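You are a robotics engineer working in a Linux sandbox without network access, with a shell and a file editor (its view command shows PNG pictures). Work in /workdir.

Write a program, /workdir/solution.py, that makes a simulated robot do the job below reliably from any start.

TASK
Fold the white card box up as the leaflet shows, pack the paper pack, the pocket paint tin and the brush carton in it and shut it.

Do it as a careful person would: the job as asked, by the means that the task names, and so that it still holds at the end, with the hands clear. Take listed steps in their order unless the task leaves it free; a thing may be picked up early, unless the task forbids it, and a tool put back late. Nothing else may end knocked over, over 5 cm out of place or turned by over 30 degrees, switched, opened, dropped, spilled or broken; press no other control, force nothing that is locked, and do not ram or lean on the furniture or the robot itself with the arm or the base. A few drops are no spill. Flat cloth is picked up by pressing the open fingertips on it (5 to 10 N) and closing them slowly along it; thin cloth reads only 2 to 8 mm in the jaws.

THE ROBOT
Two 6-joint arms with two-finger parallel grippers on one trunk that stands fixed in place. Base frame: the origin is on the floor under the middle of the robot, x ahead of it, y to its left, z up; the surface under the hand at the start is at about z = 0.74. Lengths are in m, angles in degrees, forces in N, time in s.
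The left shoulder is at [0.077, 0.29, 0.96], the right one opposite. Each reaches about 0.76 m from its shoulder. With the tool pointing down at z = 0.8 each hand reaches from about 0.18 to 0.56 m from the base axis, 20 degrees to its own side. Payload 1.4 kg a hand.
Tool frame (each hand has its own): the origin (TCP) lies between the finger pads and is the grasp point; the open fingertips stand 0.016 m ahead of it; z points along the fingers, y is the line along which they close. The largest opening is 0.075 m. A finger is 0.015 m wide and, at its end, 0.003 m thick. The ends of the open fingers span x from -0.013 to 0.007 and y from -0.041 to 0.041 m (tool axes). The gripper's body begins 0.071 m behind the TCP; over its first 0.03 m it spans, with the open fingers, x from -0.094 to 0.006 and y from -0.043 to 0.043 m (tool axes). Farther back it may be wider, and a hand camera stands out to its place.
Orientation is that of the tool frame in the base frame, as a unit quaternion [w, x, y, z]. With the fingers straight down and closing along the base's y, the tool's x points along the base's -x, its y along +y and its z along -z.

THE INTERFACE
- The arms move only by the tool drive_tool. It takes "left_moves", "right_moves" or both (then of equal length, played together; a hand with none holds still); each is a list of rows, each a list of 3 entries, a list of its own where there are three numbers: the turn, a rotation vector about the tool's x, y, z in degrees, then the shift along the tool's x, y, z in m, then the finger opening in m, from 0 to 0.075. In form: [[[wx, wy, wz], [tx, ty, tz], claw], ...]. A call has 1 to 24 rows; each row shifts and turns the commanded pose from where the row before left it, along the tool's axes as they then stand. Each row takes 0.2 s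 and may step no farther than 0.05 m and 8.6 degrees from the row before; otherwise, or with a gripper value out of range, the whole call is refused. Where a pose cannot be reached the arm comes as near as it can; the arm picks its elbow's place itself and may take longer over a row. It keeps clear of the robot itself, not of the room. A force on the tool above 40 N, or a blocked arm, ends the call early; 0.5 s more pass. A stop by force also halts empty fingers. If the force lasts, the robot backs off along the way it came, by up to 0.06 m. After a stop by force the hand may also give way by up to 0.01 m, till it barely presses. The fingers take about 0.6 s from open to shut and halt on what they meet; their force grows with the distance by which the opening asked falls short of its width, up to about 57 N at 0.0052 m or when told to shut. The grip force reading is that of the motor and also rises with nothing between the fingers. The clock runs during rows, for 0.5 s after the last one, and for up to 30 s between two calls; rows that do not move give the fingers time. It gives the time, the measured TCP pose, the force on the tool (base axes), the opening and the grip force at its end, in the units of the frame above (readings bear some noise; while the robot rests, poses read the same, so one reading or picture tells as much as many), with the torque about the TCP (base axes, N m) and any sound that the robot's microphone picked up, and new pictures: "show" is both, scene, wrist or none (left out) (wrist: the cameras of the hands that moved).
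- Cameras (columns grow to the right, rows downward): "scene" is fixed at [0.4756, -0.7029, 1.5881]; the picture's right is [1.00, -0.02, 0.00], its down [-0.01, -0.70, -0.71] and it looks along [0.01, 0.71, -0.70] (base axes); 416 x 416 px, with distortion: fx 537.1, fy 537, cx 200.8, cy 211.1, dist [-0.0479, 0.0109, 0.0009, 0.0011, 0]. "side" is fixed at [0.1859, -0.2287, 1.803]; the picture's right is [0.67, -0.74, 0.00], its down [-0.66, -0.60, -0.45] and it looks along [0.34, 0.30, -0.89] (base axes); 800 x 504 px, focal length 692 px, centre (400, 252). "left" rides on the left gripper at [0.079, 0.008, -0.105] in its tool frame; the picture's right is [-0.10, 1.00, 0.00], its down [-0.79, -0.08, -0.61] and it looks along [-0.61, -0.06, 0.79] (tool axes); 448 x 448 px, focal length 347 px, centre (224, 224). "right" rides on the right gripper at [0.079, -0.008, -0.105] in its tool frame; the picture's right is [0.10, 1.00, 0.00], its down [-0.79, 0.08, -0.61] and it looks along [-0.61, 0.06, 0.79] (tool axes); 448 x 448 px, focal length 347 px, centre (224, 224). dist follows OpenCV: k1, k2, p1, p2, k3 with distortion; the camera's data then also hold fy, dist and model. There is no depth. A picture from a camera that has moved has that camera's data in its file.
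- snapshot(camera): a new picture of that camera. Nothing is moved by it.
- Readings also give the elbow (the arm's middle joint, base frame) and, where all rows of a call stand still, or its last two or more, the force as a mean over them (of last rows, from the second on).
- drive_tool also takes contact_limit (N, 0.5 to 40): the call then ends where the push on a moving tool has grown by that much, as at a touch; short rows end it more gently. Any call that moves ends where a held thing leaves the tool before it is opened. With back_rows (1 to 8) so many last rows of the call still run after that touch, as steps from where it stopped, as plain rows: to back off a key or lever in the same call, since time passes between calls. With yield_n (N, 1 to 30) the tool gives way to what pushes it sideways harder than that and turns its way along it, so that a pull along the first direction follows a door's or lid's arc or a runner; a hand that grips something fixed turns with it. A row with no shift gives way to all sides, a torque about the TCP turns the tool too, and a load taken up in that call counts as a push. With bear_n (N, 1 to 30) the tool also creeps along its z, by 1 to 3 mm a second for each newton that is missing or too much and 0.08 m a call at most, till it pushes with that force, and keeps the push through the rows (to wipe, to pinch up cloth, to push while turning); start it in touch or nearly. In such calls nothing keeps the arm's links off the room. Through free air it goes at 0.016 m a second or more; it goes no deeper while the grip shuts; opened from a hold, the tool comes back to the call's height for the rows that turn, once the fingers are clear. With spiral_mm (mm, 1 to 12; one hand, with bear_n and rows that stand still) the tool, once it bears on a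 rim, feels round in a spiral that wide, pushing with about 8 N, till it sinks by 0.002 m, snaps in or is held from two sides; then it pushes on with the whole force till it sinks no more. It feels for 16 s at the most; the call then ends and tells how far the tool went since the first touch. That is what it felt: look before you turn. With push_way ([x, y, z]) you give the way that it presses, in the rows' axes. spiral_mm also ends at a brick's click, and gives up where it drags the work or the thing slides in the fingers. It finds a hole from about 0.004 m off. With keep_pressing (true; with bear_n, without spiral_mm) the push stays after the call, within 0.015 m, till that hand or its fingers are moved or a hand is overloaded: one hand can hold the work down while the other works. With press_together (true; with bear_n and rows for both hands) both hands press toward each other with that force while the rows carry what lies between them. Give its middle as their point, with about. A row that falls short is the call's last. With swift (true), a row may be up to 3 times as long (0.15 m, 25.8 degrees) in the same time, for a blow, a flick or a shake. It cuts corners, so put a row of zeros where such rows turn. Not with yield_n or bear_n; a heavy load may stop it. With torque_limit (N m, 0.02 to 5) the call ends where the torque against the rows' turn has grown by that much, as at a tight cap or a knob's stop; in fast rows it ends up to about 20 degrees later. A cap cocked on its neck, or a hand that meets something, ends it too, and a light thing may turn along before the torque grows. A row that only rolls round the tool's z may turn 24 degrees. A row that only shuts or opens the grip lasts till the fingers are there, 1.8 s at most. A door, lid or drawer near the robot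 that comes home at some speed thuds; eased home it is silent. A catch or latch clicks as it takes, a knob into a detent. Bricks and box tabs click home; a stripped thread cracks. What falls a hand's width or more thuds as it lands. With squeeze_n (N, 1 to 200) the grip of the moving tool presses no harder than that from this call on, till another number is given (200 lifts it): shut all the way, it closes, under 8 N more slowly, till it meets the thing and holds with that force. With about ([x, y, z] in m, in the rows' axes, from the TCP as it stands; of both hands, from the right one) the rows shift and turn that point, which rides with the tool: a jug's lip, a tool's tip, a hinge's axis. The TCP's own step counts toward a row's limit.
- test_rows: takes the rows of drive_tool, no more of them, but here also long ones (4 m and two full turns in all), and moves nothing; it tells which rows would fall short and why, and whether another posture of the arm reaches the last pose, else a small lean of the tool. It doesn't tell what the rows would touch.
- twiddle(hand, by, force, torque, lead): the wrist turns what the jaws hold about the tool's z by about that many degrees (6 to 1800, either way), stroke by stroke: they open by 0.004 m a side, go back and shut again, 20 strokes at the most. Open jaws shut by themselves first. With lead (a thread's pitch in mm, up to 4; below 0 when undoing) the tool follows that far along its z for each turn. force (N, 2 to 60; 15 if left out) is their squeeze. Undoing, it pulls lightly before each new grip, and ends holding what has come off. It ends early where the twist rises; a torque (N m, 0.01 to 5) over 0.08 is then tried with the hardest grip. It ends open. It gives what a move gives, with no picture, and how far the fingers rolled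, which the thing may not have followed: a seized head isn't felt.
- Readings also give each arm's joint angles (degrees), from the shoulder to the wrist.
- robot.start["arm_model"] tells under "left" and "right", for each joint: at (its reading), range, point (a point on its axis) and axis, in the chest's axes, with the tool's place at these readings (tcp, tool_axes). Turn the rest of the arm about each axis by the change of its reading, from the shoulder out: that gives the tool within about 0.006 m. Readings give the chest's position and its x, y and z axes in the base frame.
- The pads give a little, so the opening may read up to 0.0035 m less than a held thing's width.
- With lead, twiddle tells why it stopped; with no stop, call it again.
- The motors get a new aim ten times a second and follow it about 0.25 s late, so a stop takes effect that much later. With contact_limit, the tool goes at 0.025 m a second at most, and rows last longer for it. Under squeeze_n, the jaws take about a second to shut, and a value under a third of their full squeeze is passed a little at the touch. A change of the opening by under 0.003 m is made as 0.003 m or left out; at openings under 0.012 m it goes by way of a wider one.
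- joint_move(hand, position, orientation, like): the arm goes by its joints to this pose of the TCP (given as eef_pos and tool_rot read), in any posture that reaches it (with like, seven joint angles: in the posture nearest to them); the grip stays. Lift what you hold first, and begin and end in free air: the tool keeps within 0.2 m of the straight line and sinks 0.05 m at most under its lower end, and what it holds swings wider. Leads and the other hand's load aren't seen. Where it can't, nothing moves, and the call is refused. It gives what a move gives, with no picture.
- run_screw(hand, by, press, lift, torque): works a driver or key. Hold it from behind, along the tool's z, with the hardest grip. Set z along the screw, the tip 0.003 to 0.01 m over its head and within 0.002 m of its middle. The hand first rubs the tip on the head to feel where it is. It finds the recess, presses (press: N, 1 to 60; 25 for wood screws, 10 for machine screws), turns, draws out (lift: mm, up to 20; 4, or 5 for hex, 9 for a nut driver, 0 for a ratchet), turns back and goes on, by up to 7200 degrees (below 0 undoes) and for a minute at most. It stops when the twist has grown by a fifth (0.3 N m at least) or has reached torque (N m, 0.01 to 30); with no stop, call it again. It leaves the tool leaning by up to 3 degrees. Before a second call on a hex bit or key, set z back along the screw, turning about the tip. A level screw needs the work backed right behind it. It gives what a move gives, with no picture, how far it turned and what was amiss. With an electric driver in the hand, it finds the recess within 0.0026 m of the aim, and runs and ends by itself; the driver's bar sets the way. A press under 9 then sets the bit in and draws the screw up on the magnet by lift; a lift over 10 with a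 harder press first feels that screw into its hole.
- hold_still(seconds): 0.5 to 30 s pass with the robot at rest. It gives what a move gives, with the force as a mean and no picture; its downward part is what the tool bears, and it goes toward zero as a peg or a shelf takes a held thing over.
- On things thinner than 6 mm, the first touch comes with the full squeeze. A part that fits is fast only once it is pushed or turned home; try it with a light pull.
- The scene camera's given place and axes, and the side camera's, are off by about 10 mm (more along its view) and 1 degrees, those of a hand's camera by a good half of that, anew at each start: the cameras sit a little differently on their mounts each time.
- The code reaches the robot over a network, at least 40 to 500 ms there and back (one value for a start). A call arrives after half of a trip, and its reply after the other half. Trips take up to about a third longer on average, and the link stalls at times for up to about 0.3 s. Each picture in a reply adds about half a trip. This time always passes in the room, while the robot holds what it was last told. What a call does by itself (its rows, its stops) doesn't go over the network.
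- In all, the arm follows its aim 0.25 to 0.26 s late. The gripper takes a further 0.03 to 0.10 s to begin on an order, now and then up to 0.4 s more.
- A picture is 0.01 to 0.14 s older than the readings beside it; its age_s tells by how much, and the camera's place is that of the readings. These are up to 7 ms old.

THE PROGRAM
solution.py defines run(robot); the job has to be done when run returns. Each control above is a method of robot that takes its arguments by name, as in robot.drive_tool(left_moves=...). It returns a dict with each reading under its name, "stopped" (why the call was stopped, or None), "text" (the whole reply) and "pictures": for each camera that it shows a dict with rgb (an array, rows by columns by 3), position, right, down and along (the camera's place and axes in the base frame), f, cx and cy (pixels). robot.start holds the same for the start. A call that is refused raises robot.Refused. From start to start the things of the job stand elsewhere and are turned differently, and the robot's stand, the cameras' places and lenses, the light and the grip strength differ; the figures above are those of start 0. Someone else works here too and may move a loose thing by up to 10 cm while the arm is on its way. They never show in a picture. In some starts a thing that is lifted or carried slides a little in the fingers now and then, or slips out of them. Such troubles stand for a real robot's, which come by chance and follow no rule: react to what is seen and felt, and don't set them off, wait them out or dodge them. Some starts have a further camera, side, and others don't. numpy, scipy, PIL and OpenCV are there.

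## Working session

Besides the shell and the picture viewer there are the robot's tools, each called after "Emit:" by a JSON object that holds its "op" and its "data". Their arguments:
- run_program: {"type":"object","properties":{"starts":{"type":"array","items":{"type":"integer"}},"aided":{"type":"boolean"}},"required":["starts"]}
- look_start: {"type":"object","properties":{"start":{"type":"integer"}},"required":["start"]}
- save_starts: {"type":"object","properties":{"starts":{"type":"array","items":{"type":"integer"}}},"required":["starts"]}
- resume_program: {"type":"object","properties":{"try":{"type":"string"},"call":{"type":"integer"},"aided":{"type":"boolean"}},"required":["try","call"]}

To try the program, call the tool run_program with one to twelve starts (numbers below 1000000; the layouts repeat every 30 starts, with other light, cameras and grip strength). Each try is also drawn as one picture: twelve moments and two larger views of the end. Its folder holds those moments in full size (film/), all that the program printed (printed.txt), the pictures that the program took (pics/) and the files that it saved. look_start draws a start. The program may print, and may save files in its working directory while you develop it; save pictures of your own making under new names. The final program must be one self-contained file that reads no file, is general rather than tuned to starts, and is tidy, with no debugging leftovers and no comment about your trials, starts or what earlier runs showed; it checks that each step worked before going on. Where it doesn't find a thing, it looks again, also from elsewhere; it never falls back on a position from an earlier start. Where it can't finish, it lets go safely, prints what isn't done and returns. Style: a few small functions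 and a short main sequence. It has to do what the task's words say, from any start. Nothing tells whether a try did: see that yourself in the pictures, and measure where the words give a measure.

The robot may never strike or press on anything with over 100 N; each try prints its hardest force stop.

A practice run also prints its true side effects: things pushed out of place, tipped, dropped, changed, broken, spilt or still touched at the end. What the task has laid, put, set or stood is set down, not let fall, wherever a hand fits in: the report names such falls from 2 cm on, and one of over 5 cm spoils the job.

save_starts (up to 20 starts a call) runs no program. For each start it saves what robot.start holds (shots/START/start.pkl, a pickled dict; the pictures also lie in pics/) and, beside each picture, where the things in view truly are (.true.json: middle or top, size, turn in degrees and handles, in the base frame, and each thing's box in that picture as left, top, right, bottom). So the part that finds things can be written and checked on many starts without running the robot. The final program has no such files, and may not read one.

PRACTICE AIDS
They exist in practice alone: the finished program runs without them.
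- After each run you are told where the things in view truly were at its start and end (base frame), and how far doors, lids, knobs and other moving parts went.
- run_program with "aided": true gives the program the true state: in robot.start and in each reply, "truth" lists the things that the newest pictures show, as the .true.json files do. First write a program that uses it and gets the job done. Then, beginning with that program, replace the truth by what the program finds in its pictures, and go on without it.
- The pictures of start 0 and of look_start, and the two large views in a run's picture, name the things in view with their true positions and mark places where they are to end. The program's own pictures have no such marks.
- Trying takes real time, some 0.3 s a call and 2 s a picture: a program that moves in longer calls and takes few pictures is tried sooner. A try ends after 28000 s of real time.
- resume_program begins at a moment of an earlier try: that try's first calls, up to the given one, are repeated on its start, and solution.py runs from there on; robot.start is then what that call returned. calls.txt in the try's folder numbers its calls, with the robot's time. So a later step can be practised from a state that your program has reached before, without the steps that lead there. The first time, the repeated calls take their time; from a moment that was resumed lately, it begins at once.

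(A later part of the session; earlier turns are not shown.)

Emit:
{"op": "run_program", "data": {"starts": [274,281,282,283,284,285,286,287,288,289,290,291]}}

```text
start 274: the program ran to its end; ended at 1340 s after 654 calls; force stops 0; side effects: none; picture: runs/136_start274/film.png
truly, at the start (base frame, m): white card box middle [0.435, 0.203, 0.741], turned 10.0 degrees; paper pack middle [0.315, -0.061, 0.748], turned -128.0 degrees; white card box inside top [0.435, 0.205, 0.743], turned 10.0 degrees; pocket paint tin middle [0.248, -0.205, 0.749], turned -55.0 degrees; brush carton middle [0.45, -0.212, 0.748], turned -170.0 degrees; white card box left side middle [0.325, 0.184, 0.741], turned to 0.0 degrees (shut 90.0, open 0.0); white card box left front ear middle [0.342, 0.083, 0.741], turned to -0.0 degrees (shut 90.0, open 0.0); white card box left back ear middle [0.309, 0.284, 0.741], turned to 0.0 degrees (shut 90.0, open 0.0); white card box front wall middle [0.452, 0.103, 0.741], turned to -0.0 degrees (shut 90.0, open 0.0); white card box back wall middle [0.418, 0.303, 0.741], turned to -0.0 degrees (shut 90.0, open 0.0); white card box wall top middle [0.457, 0.075, 0.741], turned to -0.0 degrees (shut 90.0, open 0.0); white card box inner wall middle [0.462, 0.047, 0.741], turned to 0.0 degrees (shut 90.0, open 0.0); white card box left lid wing middle [0.302, 0.385, 0.741], turned to 0.0 degrees (shut 90.0, open 0.0); white card box lid middle [0.402, 0.399, 0.741], turned to 0.0 degrees (shut 90.0, open 0.0); white card box right side middle [0.545, 0.222, 0.741], turned to 0.0 degrees (shut 90.0, open 0.0); white card box right front ear middle [0.562, 0.121, 0.741], turned to -0.0 degrees (shut 90.0, open 0.0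)
truly, at the end (base frame, m): white card box middle [0.413, 0.144, 0.741], turned -1.0 degrees; paper pack middle [0.391, 0.183, 0.751], turned -179.0 degrees; pocket paint tin middle [0.393, 0.121, 0.752], turned 0.0 degrees; brush carton middle [0.464, 0.151, 0.751], turned 89.0 degrees; white page block middle [0.434, 0.616, 0.801], turned 0.0 degrees; blue divider middle [0.44, 0.661, 0.801], turned 0.0 degrees; white card box left back ear middle [0.356, 0.219, 0.767], turned to 89.4 degrees (shut 90.0, open 0.0); brown page block middle [0.434, 0.704, 0.801], turned 0.0 degrees; slotted block middle [0.434, 0.66, 0.753], turned -90.0 degrees; white card box back wall middle [0.415, 0.222, 0.767], turned to 87.5 degrees (shut 90.0, open 0.0); white card box left lid wing middle [0.331, 0.15, 0.771], turned to 87.9 degrees (shut 90.0, open 0.0); white card box left side middle [0.327, 0.146, 0.767], turned to 89.7 degrees (shut 90.0, open 0.0); white card box right back ear middle [0.473, 0.216, 0.767], turned to 89.4 degrees (shut 90.0, open 0.0); white card box lid middle [0.413, 0.151, 0.79], turned to 93.4 degrees (shut 90.0, open 0.0)
truly, parts that move: white card box left side turns from 90 (shut) to 0 (open) degrees: 0 at the start, 0 to 135.2 on the way, 89.7 at the end; white card box left front ear turns from 90 (shut) to 0 (open) degrees: -0 at the start, -1.8 to 154.5 on the way, 89.6 at the end; white card box left back ear turns from 90 (shut) to 0 (open) degrees: 0 at the start, -1.7 to 160 on the way, 89.4 at the end; white card box front wall turns from 90 (shut) to 0 (open) degrees: -0 at the start, -0.4 to 91.4 on the way, 89.4 at the end; white card box back wall turns from 90 (shut) to 0 (open) degrees: -0 at the start, -1.4 to 90.5 on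 the way, 87.5 at the end; white card box wall top turns from 90 (shut) to 0 (open) degrees: -0 at the start, -0.1 to 93.8 on the way, 92.5 at the end; white card box inner wall turns from 90 (shut) to 0 (open) degrees: 0 at the start, 0 to 123.4 on the way, 86.7 at the end; white card box left lid wing turns from 90 (shut) to 0 (open) degrees: 0 at the start, 0 to 151.3 on the way, 87.9 at the end

start 281: the program ran to its end; ended at 1350 s after 609 calls; force stops 0; side effects: none; picture: runs/136_start281/film.png
truly, at the start (base frame, m): white card box middle [0.421, 0.153, 0.741], turned -10.0 degrees; paper pack middle [0.46, -0.205, 0.748], turned 109.0 degrees; white card box inside top [0.421, 0.154, 0.743], turned -10.0 degrees; pocket paint tin middle [0.306, -0.154, 0.749], turned -74.0 degrees; brush carton middle [0.62, -0.094, 0.748], turned 22.0 degrees; white card box left side middle [0.311, 0.171, 0.741], turned to 0.0 degrees (shut 90.0, open 0.0); white card box left front ear middle [0.294, 0.07, 0.741], turned to -0.0 degrees (shut 90.0, open 0.0); white card box front wall middle [0.404, 0.052, 0.741], turned to -0.0 degrees (shut 90.0, open 0.0); white card box left back ear middle [0.328, 0.271, 0.741], turned to 0.0 degrees (shut 90.0, open 0.0); white card box wall top middle [0.399, 0.024, 0.741], turned to -0.0 degrees (shut 90.0, open 0.0); white card box inner wall middle [0.395, -0.003, 0.741], turned to 0.0 degrees (shut 90.0, open 0.0); white card box back wall middle [0.438, 0.253, 0.741], turned to -0.0 degrees (shut 90.0, open 0.0); white card box right side middle [0.531, 0.134, 0.741], turned to 0.0 degrees (shut 90.0, open 0.0); white card box right front ear middle [0.514, 0.033, 0.741], turned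 to -0.0 degrees (shut 90.0, open 0.0); white card box left lid wing middle [0.355, 0.368, 0.741], turned to 0.0 degrees (shut 90.0, open 0.0); white card box lid middle [0.454, 0.348, 0.741], turned to 0.0 degrees (shut 90.0, open 0.0)
truly, at the end (base frame, m): white card box middle [0.4, 0.156, 0.741], turned 1.0 degrees; paper pack middle [0.377, 0.19, 0.751], turned -178.0 degrees; white card box inside top [0.4, 0.157, 0.743], turned 1.0 degrees; pocket paint tin middle [0.379, 0.13, 0.752], turned -178.0 degrees; brush carton middle [0.45, 0.162, 0.751], turned -88.0 degrees; brass thumb nut middle [0.319, 0.65, 0.746], turned -90.0 degrees; white card box left back ear middle [0.34, 0.228, 0.767], turned to 89.8 degrees (shut 90.0, open 0.0); white page block middle [0.484, 0.616, 0.801], turned 0.0 degrees; white card box back wall middle [0.398, 0.233, 0.767], turned to 87.7 degrees (shut 90.0, open 0.0); blue divider middle [0.49, 0.661, 0.801], turned 0.0 degrees; white card box left lid wing middle [0.317, 0.158, 0.769], turned to 87.9 degrees (shut 90.0, open 0.0); white card box left side middle [0.314, 0.154, 0.767], turned to 89.7 degrees (shut 90.0, open 0.0); brown page block middle [0.484, 0.704, 0.801], turned 0.0 degrees; slotted block middle [0.484, 0.66, 0.753], turned -90.0 degrees; white card box right back ear middle [0.457, 0.23, 0.767], turned to 89.4 degrees (shut 90.0, open 0.0); white card box lid middle [0.4, 0.163, 0.788], turned to 94.9 degrees (shut 90.0, open 0.0)
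truly, parts that move: white card box left side turns from 90 (shut) to 0 (open) degrees: 0 at the start, 0 to 138 on the way, 89.7 at the end; white card box left front ear turns from 90 (shut) to 0 (open) degrees: -0 at the start, -7.2 to 154.3 on the way, 89.6 at the end; white card box front wall turns from 90 (shut) to 0 (open) degrees: -0 at the start, -3.2 to 91.1 on the way, 89.5 at the end; white card box left back ear turns from 90 (shut) to 0 (open) degrees: 0 at the start, -7.2 to 160 on the way, 89.8 at the end; white card box wall top turns from 90 (shut) to 0 (open) degrees: -0 at the start, -0 to 93.5 on the way, 93.5 at the end; white card box inner wall turns from 90 (shut) to 0 (open) degrees: 0 at the start, 0 to 123.8 on the way, 87 at the end; white card box back wall turns from 90 (shut) to 0 (open) degrees: -0 at the start, -1.2 to 90.5 on the way, 87.7 at the end; white card box right side turns from 90 (shut) to 0 (open) degrees: 0 at the start, 0 to 140.5 on the way, 89.7 at the end

start 282: the program ran to its end; ended at 1268 s after 610 calls; force stops 0; side effects: none; picture: runs/136_start282/film.png
truly, at the start (base frame, m): white card box middle [0.342, 0.115, 0.741], turned -3.0 degrees; paper pack middle [0.318, -0.156, 0.748], turned 8.0 degrees; white card box inside top [0.342, 0.117, 0.743], turned -3.0 degrees; pocket paint tin middle [0.545, -0.07, 0.749], turned -37.0 degrees; brush carton middle [0.427, -0.21, 0.748], turned 120.0 degrees; white card box back wall middle [0.347, 0.217, 0.741], turned to -0.0 degrees (shut 90.0, open 0.0); white card box right side middle [0.454, 0.109, 0.741], turned to 0.0 degrees (shut 90.0, open 0.0); white card box right back ear middle [0.458, 0.211, 0.741],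 turned to 0.0 degrees (shut 90.0, open 0.0); white card box inner wall middle [0.334, -0.043, 0.741], turned to -0.0 degrees (shut 90.0, open 0.0); white card box left side middle [0.231, 0.121, 0.741], turned to 0.0 degrees (shut 90.0, open 0.0); white card box left back ear middle [0.236, 0.222, 0.741], turned to 0.0 degrees (shut 90.0, open 0.0); white card box lid middle [0.352, 0.313, 0.741], turned to 0.0 degrees (shut 90.0, open 0.0); white card box wall top middle [0.336, -0.015, 0.741], turned to -0.0 degrees (shut 90.0, open 0.0); white card box front wall middle [0.337, 0.013, 0.741], turned to -0.0 degrees (shut 90.0, open 0.0); white card box right lid wing middle [0.453, 0.311, 0.741], turned to 0.0 degrees (shut 90.0, open 0.0); white card box right front ear middle [0.448, 0.007, 0.741], turned to -0.0 degrees (shut 90.0, open 0.0)
truly, at the end (base frame, m): white card box middle [0.413, 0.145, 0.741], turned 1.0 degrees; paper pack middle [0.39, 0.18, 0.751], turned 1.0 degrees; pocket paint tin middle [0.392, 0.118, 0.752], turned 1.0 degrees; brush carton middle [0.461, 0.144, 0.751], turned 91.0 degrees; brass thumb nut middle [0.269, 0.65, 0.746], turned -90.0 degrees; white page block middle [0.434, 0.616, 0.801], turned 0.0 degrees; brass thumb nut middle [0.269, 0.71, 0.746], turned -90.0 degrees; blue divider middle [0.44, 0.661, 0.801], turned 0.0 degrees; white card box left back ear middle [0.353, 0.218, 0.767], turned to 89.4 degrees (shut 90.0, open 0.0); brown page block middle [0.434, 0.704, 0.801], turned 0.0 degrees; slotted block middle [0.434, 0.66, 0.753], turned -90.0 degrees; white card box back wall middle [0.412, 0.223, 0.767], turned to 87.5 degrees (shut 90.0, open 0.0); white card box left lid wing middle [0.33, 0.148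, 0.771], turned to 87.9 degrees (shut 90.0, open 0.0); white card box left side middle [0.326, 0.144, 0.767], turned to 89.5 degrees (shut 90.0, open 0.0); white card box right back ear middle [0.47, 0.22, 0.767], turned to 89.4 degrees (shut 90.0, open 0.0); white card box lid middle [0.413, 0.153, 0.79], turned to 93.6 degrees (shut 90.0, open 0.0)
truly, parts that move: white card box back wall turns from 90 (shut) to 0 (open) degrees: -0 at the start, -1.3 to 90.5 on the way, 87.5 at the end; white card box right side turns from 90 (shut) to 0 (open) degrees: 0 at the start, 0 to 140 on the way, 89.5 at the end; white card box right back ear turns from 90 (shut) to 0 (open) degrees: 0 at the start, -11.3 to 164.9 on the way, 89.4 at the end; white card box inner wall turns from 90 (shut) to 0 (open) degrees: -0 at the start, -0 to 123.9 on the way, 91.3 at the end; white card box left side turns from 90 (shut) to 0 (open) degrees: 0 at the start, 0 to 136.7 on the way, 89.5 at the end; white card box left back ear turns from 90 (shut) to 0 (open) degrees: 0 at the start, -4.4 to 160.2 on the way, 89.4 at the end; white card box lid turns from 90 (shut) to 0 (open) degrees: 0 at the start, -1.1 to 93.6 on the way, 93.6 at the end; white card box wall top turns from 90 (shut) to 0 (open) degrees: -0 at the start, -0.1 to 88 on the way, 87.9 at the end

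start 283: the program ran to its end; ended at 1217 s after 640 calls; force stops 0; side effects: none; picture: runs/136_start283/film.png
truly, at the start (base frame, m): white card box middle [0.427, 0.237, 0.741], turned -1.0 degrees; paper pack middle [0.522, -0.031, 0.748], turned 60.0 degrees; white card box inside top [0.427, 0.239, 0.743], turned -1.0 degrees; pocket paint tin middle [0.375, -0.078, 0.749], turned -45.0 degrees; brush carton middle [0.656, -0.03, 0.748], turned 82.0 degrees; white card box left side middle [0.315, 0.238, 0.741], turned to 0.0 degrees (shut 90.0, open 0.0); white card box left front ear middle [0.314, 0.136, 0.741], turned to -0.0 degrees (shut 90.0, open 0.0); white card box front wall middle [0.426, 0.136, 0.741], turned to -0.0 degrees (shut 90.0, open 0.0); white card box left back ear middle [0.316, 0.34, 0.741], turned to 0.0 degrees (shut 90.0, open 0.0); white card box wall top middle [0.425, 0.107, 0.741], turned to -0.0 degrees (shut 90.0, open 0.0); white card box back wall middle [0.428, 0.339, 0.741], turned to -0.0 degrees (shut 90.0, open 0.0); white card box inner wall middle [0.425, 0.079, 0.741], turned to -0.0 degrees (shut 90.0, open 0.0); white card box right side middle [0.538, 0.236, 0.741], turned to 0.0 degrees (shut 90.0, open 0.0); white card box right front ear middle [0.537, 0.134, 0.741], turned to -0.0 degrees (shut 90.0, open 0.0); white card box left lid wing middle [0.328, 0.44, 0.741], turned to 0.0 degrees (shut 90.0, open 0.0); white card box right back ear middle [0.539, 0.337, 0.741], turned to 0.0 degrees (shut 90.0, open 0.0)
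truly, at the end (base frame, m): white card box middle [0.41, 0.15, 0.741], turned 0.0 degrees; paper pack middle [0.388, 0.185, 0.751], turned 0.0 degrees; white card box inside top [0.41, 0.151, 0.743], turned 0.0 degrees; pocket paint tin middle [0.39, 0.125, 0.752], turned 0.0 degrees; brush carton middle [0.462, 0.158, 0.751], turned -90.0 degrees; white card box left back ear middle [0.351, 0.223, 0.767], turned to 89.6 degrees (shut 90.0, open 0.0); white card box back wall middle [0.41, 0.227, 0.767], turned to 89.5 degrees (shut 90.0, open 0.0); brass thumb nut middle [0.369, 0.75, 0.746], turned -90.0 degrees; white card box left lid wing middle [0.328, 0.153, 0.769], turned to 89.6 degrees (shut 90.0, open 0.0); white card box left side middle [0.323, 0.15, 0.767], turned to 89.5 degrees (shut 90.0, open 0.0); white card box right back ear middle [0.469, 0.223, 0.767], turned to 89.6 degrees (shut 90.0, open 0.0); white card box lid middle [0.41, 0.155, 0.788], turned to 93.0 degrees (shut 90.0, open 0.0); brass thumb nut middle [0.369, 0.81, 0.746], turned -90.0 degrees; white page block middle [0.534, 0.716, 0.801], turned 0.0 degrees
truly, parts that move: white card box left side turns from 90 (shut) to 0 (open) degrees: 0 at the start, 0 to 137.4 on the way, 89.5 at the end; white card box left front ear turns from 90 (shut) to 0 (open) degrees: -0 at the start, -5.9 to 154.2 on the way, 89.6 at the end; white card box front wall turns from 90 (shut) to 0 (open) degrees: -0 at the start, -0.8 to 91 on the way, 89.5 at the end; white card box left back ear turns from 90 (shut) to 0 (open) degrees: 0 at the start, -5.9 to 159.7 on the way, 89.6 at the end; white card box wall top turns from 90 (shut) to 0 (open) degrees: -0 at the start, -0.1 to 92.1 on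 the way, 91.8 at the end; white card box back wall turns from 90 (shut) to 0 (open) degrees: -0 at the start, -2.3 to 90.5 on the way, 89.5 at the end; white card box inner wall turns from 90 (shut) to 0 (open) degrees: -0 at the start, -1.2 to 122.4 on the way, 88.4 at the end; white card box right side turns from 90 (shut) to 0 (open) degrees: 0 at the start, 0 to 138.2 on the way, 89.5 at the end

start 284: the program ran to its end; ended at 1284 s after 635 calls; force stops 1, the hardest at 40 N; side effects: none; picture: runs/136_start284/film.png
truly, at the start (base frame, m): white card box middle [0.503, 0.072, 0.741], turned 23.0 degrees; paper pack middle [0.725, -0.119, 0.748], turned -118.0 degrees; white card box inside top [0.503, 0.074, 0.743], turned 23.0 degrees; pocket paint tin middle [0.46, -0.169, 0.749], turned 161.0 degrees; brush carton middle [0.605, -0.227, 0.748], turned 26.0 degrees; white card box left front ear middle [0.44, -0.065, 0.741], turned to -0.0 degrees (shut 90.0, open 0.0); white card box left back ear middle [0.362, 0.123, 0.741], turned to 0.0 degrees (shut 90.0, open 0.0); white card box left lid wing middle [0.333, 0.219, 0.741], turned to 0.0 degrees (shut 90.0, open 0.0); white card box left side middle [0.4, 0.029, 0.741], turned to 0.0 degrees (shut 90.0, open 0.0); white card box back wall middle [0.464, 0.166, 0.741], turned to -0.0 degrees (shut 90.0, open 0.0); white card box lid middle [0.427, 0.255, 0.741], turned to -0.0 degrees (shut 90.0, open 0.0); white card box inner wall middle [0.564, -0.073, 0.741], turned to -0.0 degrees (shut 90.0, open 0.0); white card box wall top middle [0.554, -0.048, 0.741], turned to -0.0 degrees (shut 90.0, open 0.0); white card box front wall middle [0.543, -0.022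, 0.741], turned to -0.0 degrees (shut 90.0, open 0.0); white card box lid flap middle [0.392, 0.34, 0.741], turned to 0.0 degrees (shut 90.0, open 0.0); white card box right lid wing middle [0.519, 0.297, 0.741], turned to 0.0 degrees (shut 90.0, open 0.0)
truly, at the end (base frame, m): white card box middle [0.41, 0.135, 0.741], turned 0.0 degrees; paper pack middle [0.387, 0.171, 0.751], turned 179.0 degrees; white card box inside top [0.41, 0.137, 0.743], turned 0.0 degrees; pocket paint tin middle [0.387, 0.112, 0.752], turned -179.0 degrees; brush carton middle [0.455, 0.143, 0.751], turned -90.0 degrees; brass thumb nut middle [0.419, 0.6, 0.746], turned -90.0 degrees; brass thumb nut middle [0.419, 0.66, 0.746], turned -90.0 degrees; white card box left back ear middle [0.352, 0.209, 0.767], turned to 89.4 degrees (shut 90.0, open 0.0); white card box back wall middle [0.411, 0.213, 0.767], turned to 87.5 degrees (shut 90.0, open 0.0); white card box left lid wing middle [0.328, 0.14, 0.771], turned to 89.2 degrees (shut 90.0, open 0.0); white card box left side middle [0.324, 0.136, 0.767], turned to 89.5 degrees (shut 90.0, open 0.0); white page block middle [0.584, 0.566, 0.801], turned 0.0 degrees; white card box right back ear middle [0.47, 0.208, 0.767], turned to 89.4 degrees (shut 90.0, open 0.0); white card box lid middle [0.41, 0.142, 0.79], turned to 93.8 degrees (shut 90.0, open 0.0); blue divider middle [0.59, 0.611, 0.801], turned 0.0 degrees
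truly, parts that move: white card box left front ear turns from 90 (shut) to 0 (open) degrees: -0 at the start, -3.5 to 154.2 on the way, 89.6 at the end; white card box left back ear turns from 90 (shut) to 0 (open) degrees: 0 at the start, -3.5 to 159.6 on the way, 89.4 at the end; white card box left lid wing turns from 90 (shut) to 0 (open) degrees: 0 at the start, 0 to 154.8 on the way, 89.2 at the end; white card box left side turns from 90 (shut) to 0 (open) degrees: 0 at the start, 0 to 136.2 on the way, 89.5 at the end; white card box back wall turns from 90 (shut) to 0 (open) degrees: -0 at the start, -2 to 90.5 on the way, 87.5 at the end; white card box lid turns from 90 (shut) to 0 (open) degrees: -0 at the start, -2.8 to 93.8 on the way, 93.8 at the end; white card box inner wall turns from 90 (shut) to 0 (open) degrees: -0 at the start, -0 to 124 on the way, 88.4 at the end; white card box wall top turns from 90 (shut) to 0 (open) degrees: -0 at the start, -0.1 to 92.2 on the way, 91.8 at the end

start 285: the program ran to its end; ended at 1489 s after 637 calls; force stops 0; side effects: none; picture: runs/136_start285/film.png
truly, at the start (base frame, m): white card box middle [0.421, 0.217, 0.741], turned 12.0 degrees; paper pack middle [0.533, -0.022, 0.748], turned 112.0 degrees; white card box inside top [0.421, 0.218, 0.743], turned 12.0 degrees; pocket paint tin middle [0.349, -0.106, 0.749], turned 116.0 degrees; brush carton middle [0.568, -0.179, 0.748], turned -114.0 degrees; white card box left side middle [0.312, 0.193, 0.741], turned to 0.0 degrees (shut 90.0, open 0.0); white card box left front ear middle [0.334, 0.093, 0.741], turned to -0.0 degrees (shut 90.0, open 0.0); white card box front wall middle [0.443, 0.117, 0.741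], turned to -0.0 degrees (shut 90.0, open 0.0); white card box wall top middle [0.449, 0.089, 0.741], turned to -0.0 degrees (shut 90.0, open 0.0); white card box left back ear middle [0.291, 0.292, 0.741], turned to 0.0 degrees (shut 90.0, open 0.0); white card box inner wall middle [0.455, 0.062, 0.741], turned to -0.0 degrees (shut 90.0, open 0.0); white card box back wall middle [0.4, 0.316, 0.741], turned to -0.0 degrees (shut 90.0, open 0.0); white card box right side middle [0.53, 0.24, 0.741], turned to 0.0 degrees (shut 90.0, open 0.0); white card box right front ear middle [0.552, 0.14, 0.741], turned to -0.0 degrees (shut 90.0, open 0.0); white card box right back ear middle [0.509, 0.339, 0.741], turned to 0.0 degrees (shut 90.0, open 0.0); white card box left lid wing middle [0.28, 0.392, 0.741], turned to 0.0 degrees (shut 90.0, open 0.0)
truly, at the end (base frame, m): white card box middle [0.399, 0.149, 0.741], turned 1.0 degrees; paper pack middle [0.378, 0.184, 0.751], turned 2.0 degrees; white card box inside top [0.399, 0.151, 0.743], turned 1.0 degrees; pocket paint tin middle [0.379, 0.121, 0.752], turned -178.0 degrees; brush carton middle [0.448, 0.153, 0.751], turned 91.0 degrees; white card box left back ear middle [0.338, 0.221, 0.767], turned to 89.4 degrees (shut 90.0, open 0.0); white card box back wall middle [0.397, 0.227, 0.767], turned to 87.5 degrees (shut 90.0, open 0.0); white card box left lid wing middle [0.316, 0.152, 0.771], turned to 87.9 degrees (shut 90.0, open 0.0); white card box left side middle [0.312, 0.147, 0.767], turned to 89.5 degrees (shut 90.0, open 0.0); brass thumb nut middle [0.369, 0.75, 0.746], turned -90.0 degrees; white card box right back ear middle [0.456, 0.224, 0.767], turned to 89.4 degrees (shut 90.0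, open 0.0); white card box lid middle [0.398, 0.156, 0.79], turned to 93.8 degrees (shut 90.0, open 0.0); brass thumb nut middle [0.369, 0.81, 0.746], turned -90.0 degrees
truly, parts that move: white card box left side turns from 90 (shut) to 0 (open) degrees: 0 at the start, 0 to 138.3 on the way, 89.5 at the end; white card box left front ear turns from 90 (shut) to 0 (open) degrees: -0 at the start, -7.8 to 154.2 on the way, 89.6 at the end; white card box front wall turns from 90 (shut) to 0 (open) degrees: -0 at the start, -0.6 to 91.5 on the way, 89.4 at the end; white card box wall top turns from 90 (shut) to 0 (open) degrees: -0 at the start, -0.1 to 92.2 on the way, 90.9 at the end; white card box left back ear turns from 90 (shut) to 0 (open) degrees: 0 at the start, -7.7 to 159.6 on the way, 89.4 at the end; white card box inner wall turns from 90 (shut) to 0 (open) degrees: -0 at the start, -0 to 124 on the way, 88.3 at the end; white card box back wall turns from 90 (shut) to 0 (open) degrees: -0 at the start, -1.3 to 90.5 on the way, 87.5 at the end; white card box right side turns from 90 (shut) to 0 (open) degrees: 0 at the start, 0 to 141.3 on the way, 89.7 at the end

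start 286: the program ran to its end; ended at 1347 s after 700 calls; force stops 0; side effects: none; picture: runs/136_start286/film.png
truly, at the start (base frame, m): white card box middle [0.461, 0.295, 0.741], turned -6.0 degrees; paper pack middle [0.568, 0.052, 0.748], turned 112.0 degrees; white card box inside top [0.461, 0.296, 0.743], turned -6.0 degrees; pocket paint tin middle [0.41, -0.063, 0.749], turned 175.0 degrees; brush carton middle [0.525, -0.169, 0.748], turned -87.0 degrees; white card box left front ear middle [0.34, 0.204, 0.741], turned to -0.0 degrees (shut 90.0, open 0.0); white card box left side middle [0.35, 0.306, 0.741], turned to 0.0 degrees (shut 90.0, open 0.0); white card box front wall middle [0.451, 0.193, 0.741], turned to -0.0 degrees (shut 90.0, open 0.0); white card box wall top middle [0.448, 0.165, 0.741], turned to -0.0 degrees (shut 90.0, open 0.0); white card box inner wall middle [0.445, 0.137, 0.741], turned to 0.0 degrees (shut 90.0, open 0.0); white card box left back ear middle [0.36, 0.407, 0.741], turned to 0.0 degrees (shut 90.0, open 0.0); white card box back wall middle [0.471, 0.396, 0.741], turned to -0.0 degrees (shut 90.0, open 0.0); white card box right front ear middle [0.562, 0.182, 0.741], turned to -0.0 degrees (shut 90.0, open 0.0); white card box right side middle [0.572, 0.284, 0.741], turned to 0.0 degrees (shut 90.0, open 0.0); white card box right back ear middle [0.582, 0.384, 0.741], turned to 0.0 degrees (shut 90.0, open 0.0); white card box left lid wing middle [0.38, 0.505, 0.741], turned to 0.0 degrees (shut 90.0, open 0.0)
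truly, at the end (base frame, m): white card box middle [0.422, 0.145, 0.741], turned -1.0 degrees; paper pack middle [0.398, 0.182, 0.751], turned -1.0 degrees; white card box inside top [0.422, 0.147, 0.743], turned -1.0 degrees; pocket paint tin middle [0.398, 0.12, 0.752], turned 180.0 degrees; brush carton middle [0.468, 0.148, 0.751], turned 89.0 degrees; white card box left back ear middle [0.364, 0.219, 0.767], turned to 89.4 degrees (shut 90.0, open 0.0); brass thumb nut middle [0.319, 0.75, 0.746], turned -90.0 degrees; white card box back wall middle [0.422, 0.223, 0.767], turned to 87.5 degrees (shut 90.0, open 0.0); white card box left lid wing middle [0.339, 0.15, 0.771], turned to 88.4 degrees (shut 90.0, open 0.0); white page block middle [0.484, 0.716, 0.801], turned 0.0 degrees; white card box left side middle [0.335, 0.146, 0.767], turned to 89.6 degrees (shut 90.0, open 0.0); white card box right back ear middle [0.481, 0.218, 0.767], turned to 89.4 degrees (shut 90.0, open 0.0); white card box lid middle [0.422, 0.152, 0.79], turned to 93.3 degrees (shut 90.0, open 0.0); brass thumb nut middle [0.319, 0.81, 0.746], turned -90.0 degrees; blue divider middle [0.49, 0.761, 0.801], turned 0.0 degrees
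truly, parts that move: white card box left front ear turns from 90 (shut) to 0 (open) degrees: -0 at the start, -4.4 to 153.9 on the way, 89.6 at the end; white card box left side turns from 90 (shut) to 0 (open) degrees: 0 at the start, 0 to 136.7 on the way, 89.6 at the end; white card box front wall turns from 90 (shut) to 0 (open) degrees: -0 at the start, -3 to 91 on the way, 89.4 at the end; white card box wall top turns from 90 (shut) to 0 (open) degrees: -0 at the start, -0.1 to 93.4 on the way, 92 at the end; white card box inner wall turns from 90 (shut) to 0 (open) degrees: 0 at the start, 0 to 123.2 on the way, 87.2 at the end; white card box left back ear turns from 90 (shut) to 0 (open) degrees: 0 at the start, -4.4 to 160 on the way, 89.4 at the end; white card box back wall turns from 90 (shut) to 0 (open) degrees: -0 at the start, -1.4 to 90.5 on the way, 87.5 at the end; white card box right front ear turns from 90 (shut) to 0 (open) degrees: -0 at the start, -14 to 155 on the way, 89.6 at the end

start 287: the program ran to its end; ended at 1349 s after 640 calls; force stops 0; side effects: none; picture: runs/136_start287/film.png
truly, at the start (base frame, m): white card box middle [0.52, 0.152, 0.741], turned 15.0 degrees; paper pack middle [0.694, -0.084, 0.748], turned -22.0 degrees; white card box inside top [0.52, 0.153, 0.743], turned 15.0 degrees; pocket paint tin middle [0.362, -0.041, 0.749], turned 110.0 degrees; brush carton middle [0.5, -0.11, 0.748], turned -145.0 degrees; white card box left side middle [0.412, 0.123, 0.741], turned to 0.0 degrees (shut 90.0, open 0.0); white card box left back ear middle [0.386, 0.221, 0.741], turned to 0.0 degrees (shut 90.0, open 0.0); white card box left front ear middle [0.439, 0.024,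 0.741], turned to -0.0 degrees (shut 90.0, open 0.0); white card box left lid wing middle [0.371, 0.32, 0.741], turned to 0.0 degrees (shut 90.0, open 0.0); white card box back wall middle [0.494, 0.25, 0.741], turned to -0.0 degrees (shut 90.0, open 0.0); white card box front wall middle [0.546, 0.053, 0.741], turned to -0.0 degrees (shut 90.0, open 0.0); white card box lid middle [0.469, 0.343, 0.741], turned to 0.0 degrees (shut 90.0, open 0.0); white card box wall top middle [0.554, 0.026, 0.741], turned to -0.0 degrees (shut 90.0, open 0.0); white card box inner wall middle [0.561, -0.001, 0.741], turned to 0.0 degrees (shut 90.0, open 0.0); white card box right side middle [0.628, 0.18, 0.741], turned to 0.0 degrees (shut 90.0, open 0.0); white card box right back ear middle [0.602, 0.278, 0.741], turned to 0.0 degrees (shut 90.0, open 0.0)
truly, at the end (base frame, m): white card box middle [0.411, 0.15, 0.741], turned -1.0 degrees; paper pack middle [0.388, 0.184, 0.751], turned 0.0 degrees; white card box inside top [0.411, 0.151, 0.743], turned -1.0 degrees; pocket paint tin middle [0.386, 0.123, 0.752], turned -1.0 degrees; brush carton middle [0.46, 0.153, 0.751], turned 89.0 degrees; white card box left back ear middle [0.354, 0.224, 0.767], turned to 89.4 degrees (shut 90.0, open 0.0); brass thumb nut middle [0.369, 0.7, 0.746], turned -90.0 degrees; white card box back wall middle [0.412, 0.227, 0.767], turned to 87.6 degrees (shut 90.0, open 0.0); white card box left lid wing middle [0.329, 0.155, 0.77], turned to 89.5 degrees (shut 90.0, open 0.0); white card box left side middle [0.325, 0.15, 0.767], turned to 89.7 degrees (shut 90.0, open 0.0); brass thumb nut middle [0.369, 0.76, 0.746], turned -90.0 degrees; white card box right back ear middle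 [0.471, 0.222, 0.767], turned to 89.4 degrees (shut 90.0, open 0.0); white card box lid middle [0.412, 0.157, 0.789], turned to 94.3 degrees (shut 90.0, open 0.0); white page block middle [0.534, 0.666, 0.801], turned 0.0 degrees; blue divider middle [0.54, 0.711, 0.801], turned 0.0 degrees
truly, parts that move: white card box left side turns from 90 (shut) to 0 (open) degrees: 0 at the start, 0 to 138.4 on the way, 89.7 at the end; white card box left back ear turns from 90 (shut) to 0 (open) degrees: 0 at the start, -7.9 to 159.9 on the way, 89.4 at the end; white card box left front ear turns from 90 (shut) to 0 (open) degrees: -0 at the start, -7.9 to 154.3 on the way, 89.6 at the end; white card box left lid wing turns from 90 (shut) to 0 (open) degrees: 0 at the start, 0 to 154.6 on the way, 89.5 at the end; white card box back wall turns from 90 (shut) to 0 (open) degrees: -0 at the start, -1.3 to 90.5 on the way, 87.6 at the end; white card box front wall turns from 90 (shut) to 0 (open) degrees: -0 at the start, -0.5 to 91.5 on the way, 89.5 at the end; white card box lid turns from 90 (shut) to 0 (open) degrees: 0 at the start, -0.9 to 95 on the way, 94.3 at the end; white card box wall top turns from 90 (shut) to 0 (open) degrees: -0 at the start, -0.1 to 93.8 on the way, 93.6 at the end

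start 288: the program ran to its end; ended at 1361 s after 663 calls; force stops 0; side effects: none; picture: runs/136_start288/film.png
truly, at the start (base frame, m): white card box middle [0.425, 0.081, 0.741], turned 0.0 degrees; paper pack middle [0.293, -0.107, 0.748], turned 147.0 degrees; white card box inside top [0.425, 0.083, 0.743], turned 0.0 degrees; pocket paint tin middle [0.311, -0.222, 0.749], turned -162.0 degrees; brush carton middle [0.585, -0.137, 0.748], turned -134.0 degrees; white card box left side middle [0.313, 0.081, 0.741], turned to 0.0 degrees (shut 90.0, open 0.0); white card box left back ear middle [0.313, 0.182, 0.741], turned to 0.0 degrees (shut 90.0, open 0.0); white card box left front ear middle [0.313, -0.021, 0.741], turned to -0.0 degrees (shut 90.0, open 0.0); white card box inner wall middle [0.425, -0.077, 0.741], turned to -0.0 degrees (shut 90.0, open 0.0); white card box back wall middle [0.424, 0.183, 0.741], turned to -0.0 degrees (shut 90.0, open 0.0); white card box wall top middle [0.425, -0.049, 0.741], turned to -0.0 degrees (shut 90.0, open 0.0); white card box front wall middle [0.425, -0.02, 0.741], turned to -0.0 degrees (shut 90.0, open 0.0); white card box left lid wing middle [0.323, 0.283, 0.741], turned to 0.0 degrees (shut 90.0, open 0.0); white card box lid middle [0.424, 0.28, 0.741], turned to 0.0 degrees (shut 90.0, open 0.0); white card box right side middle [0.536, 0.082, 0.741], turned to 0.0 degrees (shut 90.0, open 0.0); white card box right back ear middle [0.536, 0.183, 0.741], turned to 0.0 degrees (shut 90.0, open 0.0)
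truly, at the end (base frame, m): white card box middle [0.422, 0.124, 0.741], turned -3.0 degrees; paper pack middle [0.401, 0.164, 0.751], turned 177.0 degrees; white card box inside top [0.422, 0.126, 0.743], turned -3.0 degrees; pocket paint tin middle [0.399, 0.1, 0.752], turned 177.0 degrees; brush carton middle [0.47, 0.12, 0.751], turned 87.0 degrees; white card box lid flap middle [0.434, 0.373, 0.838], turned to 56.6 degrees (shut 90.0, open 0.0); white card box left lid wing middle [0.347, 0.309, 0.797], turned to 85.1 degrees (shut 90.0, open 0.0); white card box lid middle [0.431, 0.312, 0.78], turned to 31.7 degrees (shut 90.0, open 0.0); white card box left back ear middle [0.366, 0.207, 0.767], turned to 76.5 degrees (shut 90.0, open 0.0); white page block middle [0.484, 0.666, 0.801], turned 0.0 degrees; white card box right lid wing middle [0.513, 0.3, 0.797], turned to 88.5 degrees (shut 90.0, open 0.0); white card box back wall middle [0.427, 0.226, 0.742], turned to 0.2 degrees (shut 90.0, open 0.0); white card box left side middle [0.335, 0.129, 0.767], turned to 88.6 degrees (shut 90.0, open 0.0); slotted block middle [0.484, 0.71, 0.753], turned -90.0 degrees; white card box right back ear middle [0.484, 0.195, 0.767], turned to 88.5 degrees (shut 90.0, open 0.0)
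truly, parts that move: white card box left side turns from 90 (shut) to 0 (open) degrees: 0 at the start, 0 to 136.8 on the way, 88.6 at the end; white card box left back ear turns from 90 (shut) to 0 (open) degrees: 0 at the start, -4.6 to 160.8 on the way, 76.5 at the end; white card box left front ear turns from 90 (shut) to 0 (open) degrees: -0 at the start, -4.6 to 154 on the way, 89.9 at the end; white card box inner wall turns from 90 (shut) to 0 (open) degrees: -0 at the start, -0 to 122.5 on the way, 99.9 at the end; white card box back wall turns from 90 (shut) to 0 (open) degrees: -0 at the start, -1.7 to 15.3 on the way, 0.2 at the end; white card box wall top turns from 90 (shut) to 0 (open) degrees: -0 at the start, -0.1 to 88 on the way, 79.2 at the end; white card box front wall turns from 90 (shut) to 0 (open) degrees: -0 at the start, -1 to 91 on the way, 89.5 at the end; white card box left lid wing turns from 90 (shut) to 0 (open) degrees: 0 at the start, 0 to 151.5 on the way, 85.1 at the end

start 289: the program ran to its end; ended at 1393 s after 640 calls; force stops 0; side effects: none; picture: runs/136_start289/film.png
truly, at the start (base frame, m): white card box middle [0.344, 0.161, 0.741], turned 6.0 degrees; paper pack middle [0.638, -0.14, 0.748], turned -94.0 degrees; white card box inside top [0.344, 0.163, 0.743], turned 6.0 degrees; pocket paint tin middle [0.47, -0.088, 0.749], turned -112.0 degrees; brush carton middle [0.314, -0.107, 0.748], turned 122.0 degrees; white card box back wall middle [0.334, 0.263, 0.741], turned to -0.0 degrees (shut 90.0, open 0.0); white card box right side middle [0.455, 0.173, 0.741], turned to -0.0 degrees (shut 90.0, open 0.0); white card box front wall middle [0.355, 0.06, 0.741],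 turned to -0.0 degrees (shut 90.0, open 0.0); white card box left side middle [0.233, 0.15, 0.741], turned to -0.0 degrees (shut 90.0, open 0.0); white card box right back ear middle [0.445, 0.274, 0.741], turned to 0.0 degrees (shut 90.0, open 0.0); white card box wall top middle [0.358, 0.032, 0.741], turned to -0.0 degrees (shut 90.0, open 0.0); white card box right front ear middle [0.466, 0.071, 0.741], turned to -0.0 degrees (shut 90.0, open 0.0); white card box left back ear middle [0.223, 0.25, 0.741], turned to 0.0 degrees (shut 90.0, open 0.0); white card box inner wall middle [0.361, 0.004, 0.741], turned to -0.0 degrees (shut 90.0, open 0.0); white card box left front ear middle [0.244, 0.048, 0.741], turned to -0.0 degrees (shut 90.0, open 0.0); white card box lid middle [0.324, 0.358, 0.741], turned to -0.0 degrees (shut 90.0, open 0.0)
truly, at the end (base frame, m): white card box middle [0.416, 0.145, 0.741], turned -1.0 degrees; paper pack middle [0.39, 0.181, 0.751], turned 179.0 degrees; white card box inside top [0.416, 0.147, 0.743], turned -1.0 degrees; pocket paint tin middle [0.39, 0.119, 0.752], turned 179.0 degrees; brush carton middle [0.463, 0.144, 0.751], turned -91.0 degrees; white card box left back ear middle [0.358, 0.22, 0.767], turned to 89.4 degrees (shut 90.0, open 0.0); white page block middle [0.484, 0.666, 0.801], turned 0.0 degrees; white card box back wall middle [0.416, 0.223, 0.767], turned to 87.5 degrees (shut 90.0, open 0.0); brass thumb nut middle [0.319, 0.76, 0.746], turned -90.0 degrees; white card box left lid wing middle [0.333, 0.151, 0.771], turned to 88.0 degrees (shut 90.0, open 0.0); white card box left side middle [0.329, 0.147, 0.767], turned to 89.7 degrees (shut 90.0, open 0.0); blue divider middle [0.49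, 0.711, 0.801], turned 0.0 degrees; white card box right back ear middle [0.475, 0.218, 0.767], turned to 89.4 degrees (shut 90.0, open 0.0); white card box lid middle [0.416, 0.153, 0.79], turned to 93.4 degrees (shut 90.0, open 0.0); slotted block middle [0.484, 0.71, 0.753], turned -90.0 degrees; brown page block middle [0.484, 0.754, 0.801], turned 0.0 degrees
truly, parts that move: white card box back wall turns from 90 (shut) to 0 (open) degrees: -0 at the start, -1.3 to 90.5 on the way, 87.5 at the end; white card box right side turns from 90 (shut) to 0 (open) degrees: -0 at the start, -0 to 141.9 on the way, 89.7 at the end; white card box front wall turns from 90 (shut) to 0 (open) degrees: -0 at the start, -0.4 to 91.7 on the way, 89.4 at the end; white card box left side turns from 90 (shut) to 0 (open) degrees: -0 at the start, -0 to 133.4 on the way, 89.7 at the end; white card box right back ear turns from 90 (shut) to 0 (open) degrees: 0 at the start, -15.6 to 162.6 on the way, 89.4 at the end; white card box wall top turns from 90 (shut) to 0 (open) degrees: -0 at the start, -0.1 to 93.9 on the way, 92.5 at the end; white card box right front ear turns from 90 (shut) to 0 (open) degrees: -0 at the start, -15.6 to 155.4 on the way, 89.6 at the end; white card box left back ear turns from 90 (shut) to 0 (open) degrees: 0 at the start, 0 to 160.4 on the way, 89.4 at the end

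start 290: the program ran to its end; ended at 1273 s after 684 calls; force stops 1, the hardest at 40 N; side effects: none; picture: runs/136_start290/film.png
truly, at the start (base frame, m): white card box middle [0.508, 0.093, 0.741], turned 24.0 degrees; paper pack middle [0.612, -0.276, 0.748], turned -148.0 degrees; white card box inside top [0.508, 0.094, 0.743], turned 24.0 degrees; pocket paint tin middle [0.476, -0.137, 0.749], turned 144.0 degrees; brush carton middle [0.649, -0.147, 0.748], turned 102.0 degrees; white card box left back ear middle [0.366, 0.14, 0.741], turned to 0.0 degrees (shut 90.0, open 0.0); white card box left side middle [0.406, 0.048, 0.741], turned to 0.0 degrees (shut 90.0, open 0.0); white card box left lid wing middle [0.335, 0.236, 0.741], turned to 0.0 degrees (shut 90.0, open 0.0); white card box back wall middle [0.467, 0.186, 0.741], turned to -0.0 degrees (shut 90.0, open 0.0); white card box lid middle [0.429, 0.274, 0.741], turned to -0.0 degrees (shut 90.0, open 0.0); white card box left front ear middle [0.448, -0.046, 0.741], turned to -0.0 degrees (shut 90.0, open 0.0); white card box lid flap middle [0.391, 0.358, 0.741], turned to 0.0 degrees (shut 90.0, open 0.0); white card box front wall middle [0.549, -0.001, 0.741], turned to -0.0 degrees (shut 90.0, open 0.0); white card box right back ear middle [0.57, 0.23, 0.741], turned to 0.0 degrees (shut 90.0, open 0.0); white card box inner wall middle [0.572, -0.052, 0.741], turned to -0.0 degrees (shut 90.0, open 0.0); white card box right lid wing middle [0.52, 0.318, 0.741], turned to 0.0 degrees (shut 90.0, open 0.0)
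truly, at the end (base frame, m): white card box middle [0.419, 0.147, 0.741], turned 4.0 degrees; paper pack middle [0.393, 0.18, 0.751], turned -177.0 degrees; pocket paint tin middle [0.397, 0.12, 0.752], turned -176.0 degrees; brush carton middle [0.47, 0.151, 0.751], turned -87.0 degrees; brass thumb nut middle [0.419, 0.65, 0.746], turned -90.0 degrees; white card box left back ear middle [0.356, 0.216, 0.767], turned to 89.4 degrees (shut 90.0, open 0.0); white card box back wall middle [0.414, 0.224, 0.767], turned to 87.5 degrees (shut 90.0, open 0.0); brass thumb nut middle [0.419, 0.71, 0.746], turned -90.0 degrees; white card box left lid wing middle [0.336, 0.146, 0.771], turned to 87.9 degrees (shut 90.0, open 0.0); white card box left side middle [0.332, 0.141, 0.767], turned to 89.5 degrees (shut 90.0, open 0.0); white card box right back ear middle [0.473, 0.224, 0.767], turned to 89.4 degrees (shut 90.0, open 0.0); white card box lid middle [0.419, 0.154, 0.791], turned to 93.2 degrees (shut 90.0, open 0.0); white page block middle [0.584, 0.616, 0.801], turned 0.0 degrees
truly, parts that move: white card box left back ear turns from 90 (shut) to 0 (open) degrees: 0 at the start, -7.2 to 160 on the way, 89.4 at the end; white card box left side turns from 90 (shut) to 0 (open) degrees: 0 at the start, 0 to 138 on the way, 89.5 at the end; white card box left lid wing turns from 90 (shut) to 0 (open) degrees: 0 at the start, 0 to 153.4 on the way, 87.9 at the end; white card box back wall turns from 90 (shut) to 0 (open) degrees: -0 at the start, -1.1 to 90.5 on the way, 87.5 at the end; white card box lid turns from 90 (shut) to 0 (open) degrees: -0 at the start, -1 to 93.2 on the way, 93.2 at the end; white card box left front ear turns from 90 (shut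) to 0 (open) degrees: -0 at the start, -7.2 to 154.2 on the way, 89.6 at the end; white card box lid flap turns from 90 (shut) to 0 (open) degrees: 0 at the start, 0 to 122 on the way, 85.1 at the end; white card box front wall turns from 90 (shut) to 0 (open) degrees: -0 at the start, -0.7 to 90.6 on the way, 89.7 at the end

start 291: the program ran to its end; ended at 1130 s after 606 calls; force stops 0; side effects: none; picture: runs/136_start291/film.png
truly, at the start (base frame, m): white card box middle [0.487, 0.139, 0.741], turned -24.0 degrees; paper pack middle [0.445, -0.105, 0.748], turned -115.0 degrees; white card box inside top [0.488, 0.14, 0.743], turned -24.0 degrees; pocket paint tin middle [0.484, -0.224, 0.749], turned -152.0 degrees; brush carton middle [0.341, -0.138, 0.748], turned 56.0 degrees; white card box left front ear middle [0.344, 0.09, 0.741], turned to -0.0 degrees (shut 90.0, open 0.0); white card box left side middle [0.385, 0.184, 0.741], turned to 0.0 degrees (shut 90.0, open 0.0); white card box front wall middle [0.446, 0.046, 0.741], turned to -0.0 degrees (shut 90.0, open 0.0); white card box wall top middle [0.434, 0.02, 0.741], turned to -0.0 degrees (shut 90.0, open 0.0); white card box inner wall middle [0.423, -0.006, 0.741], turned to 0.0 degrees (shut 90.0, open 0.0); white card box left back ear middle [0.426, 0.276, 0.741], turned to 0.0 degrees (shut 90.0, open 0.0); white card box back wall middle [0.528, 0.232, 0.741], turned to -0.0 degrees (shut 90.0, open 0.0); white card box right front ear middle [0.548, 0.0, 0.741], turned to -0.0 degrees (shut 90.0, open 0.0); white card box right side middle [0.589, 0.094, 0.741], turned to 0.0 degrees (shut 90.0, open 0.0); white card box left lid wing middle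 [0.476, 0.364, 0.741], turned to 0.0 degrees (shut 90.0, open 0.0); white card box right back ear middle [0.63, 0.186, 0.741], turned to 0.0 degrees (shut 90.0, open 0.0)
truly, at the end (base frame, m): white card box middle [0.401, 0.164, 0.741], turned 1.0 degrees; paper pack middle [0.374, 0.198, 0.751], turned 179.0 degrees; white card box inside top [0.401, 0.166, 0.743], turned 1.0 degrees; pocket paint tin middle [0.374, 0.134, 0.752], turned -179.0 degrees; brush carton middle [0.449, 0.165, 0.751], turned -89.0 degrees; brass thumb nut middle [0.369, 0.65, 0.746], turned -90.0 degrees; white card box left back ear middle [0.341, 0.236, 0.767], turned to 89.4 degrees (shut 90.0, open 0.0); brass thumb nut middle [0.369, 0.71, 0.746], turned -90.0 degrees; white card box back wall middle [0.399, 0.242, 0.767], turned to 87.5 degrees (shut 90.0, open 0.0); white card box left lid wing middle [0.318, 0.167, 0.771], turned to 87.9 degrees (shut 90.0, open 0.0); white card box left side middle [0.314, 0.163, 0.767], turned to 89.7 degrees (shut 90.0, open 0.0); white page block middle [0.534, 0.616, 0.801], turned 0.0 degrees; white card box right back ear middle [0.458, 0.238, 0.767], turned to 89.4 degrees (shut 90.0, open 0.0); white card box lid middle [0.4, 0.171, 0.79], turned to 93.7 degrees (shut 90.0, open 0.0); blue divider middle [0.54, 0.661, 0.801], turned 0.0 degrees; slotted block middle [0.534, 0.66, 0.753], turned -90.0 degrees
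truly, parts that move: white card box left front ear turns from 90 (shut) to 0 (open) degrees: -0 at the start, -9.2 to 154 on the way, 89.6 at the end; white card box left side turns from 90 (shut) to 0 (open) degrees: 0 at the start, 0 to 139 on the way, 89.7 at the end; white card box front wall turns from 90 (shut) to 0 (open) degrees: -0 at the start, -1 to 92.4 on the way, 89.5 at the end; white card box wall top turns from 90 (shut) to 0 (open) degrees: -0 at the start, -0.1 to 93.7 on the way, 93.3 at the end; white card box inner wall turns from 90 (shut) to 0 (open) degrees: 0 at the start, 0 to 124.4 on the way, 86.9 at the end; white card box left back ear turns from 90 (shut) to 0 (open) degrees: 0 at the start, -9.2 to 159.8 on the way, 89.4 at the end; white card box back wall turns from 90 (shut) to 0 (open) degrees: -0 at the start, -1.6 to 90.5 on the way, 87.5 at the end; white card box right front ear turns from 90 (shut) to 0 (open) degrees: -0 at the start, -11.8 to 153.9 on the way, 89.6 at the end
```

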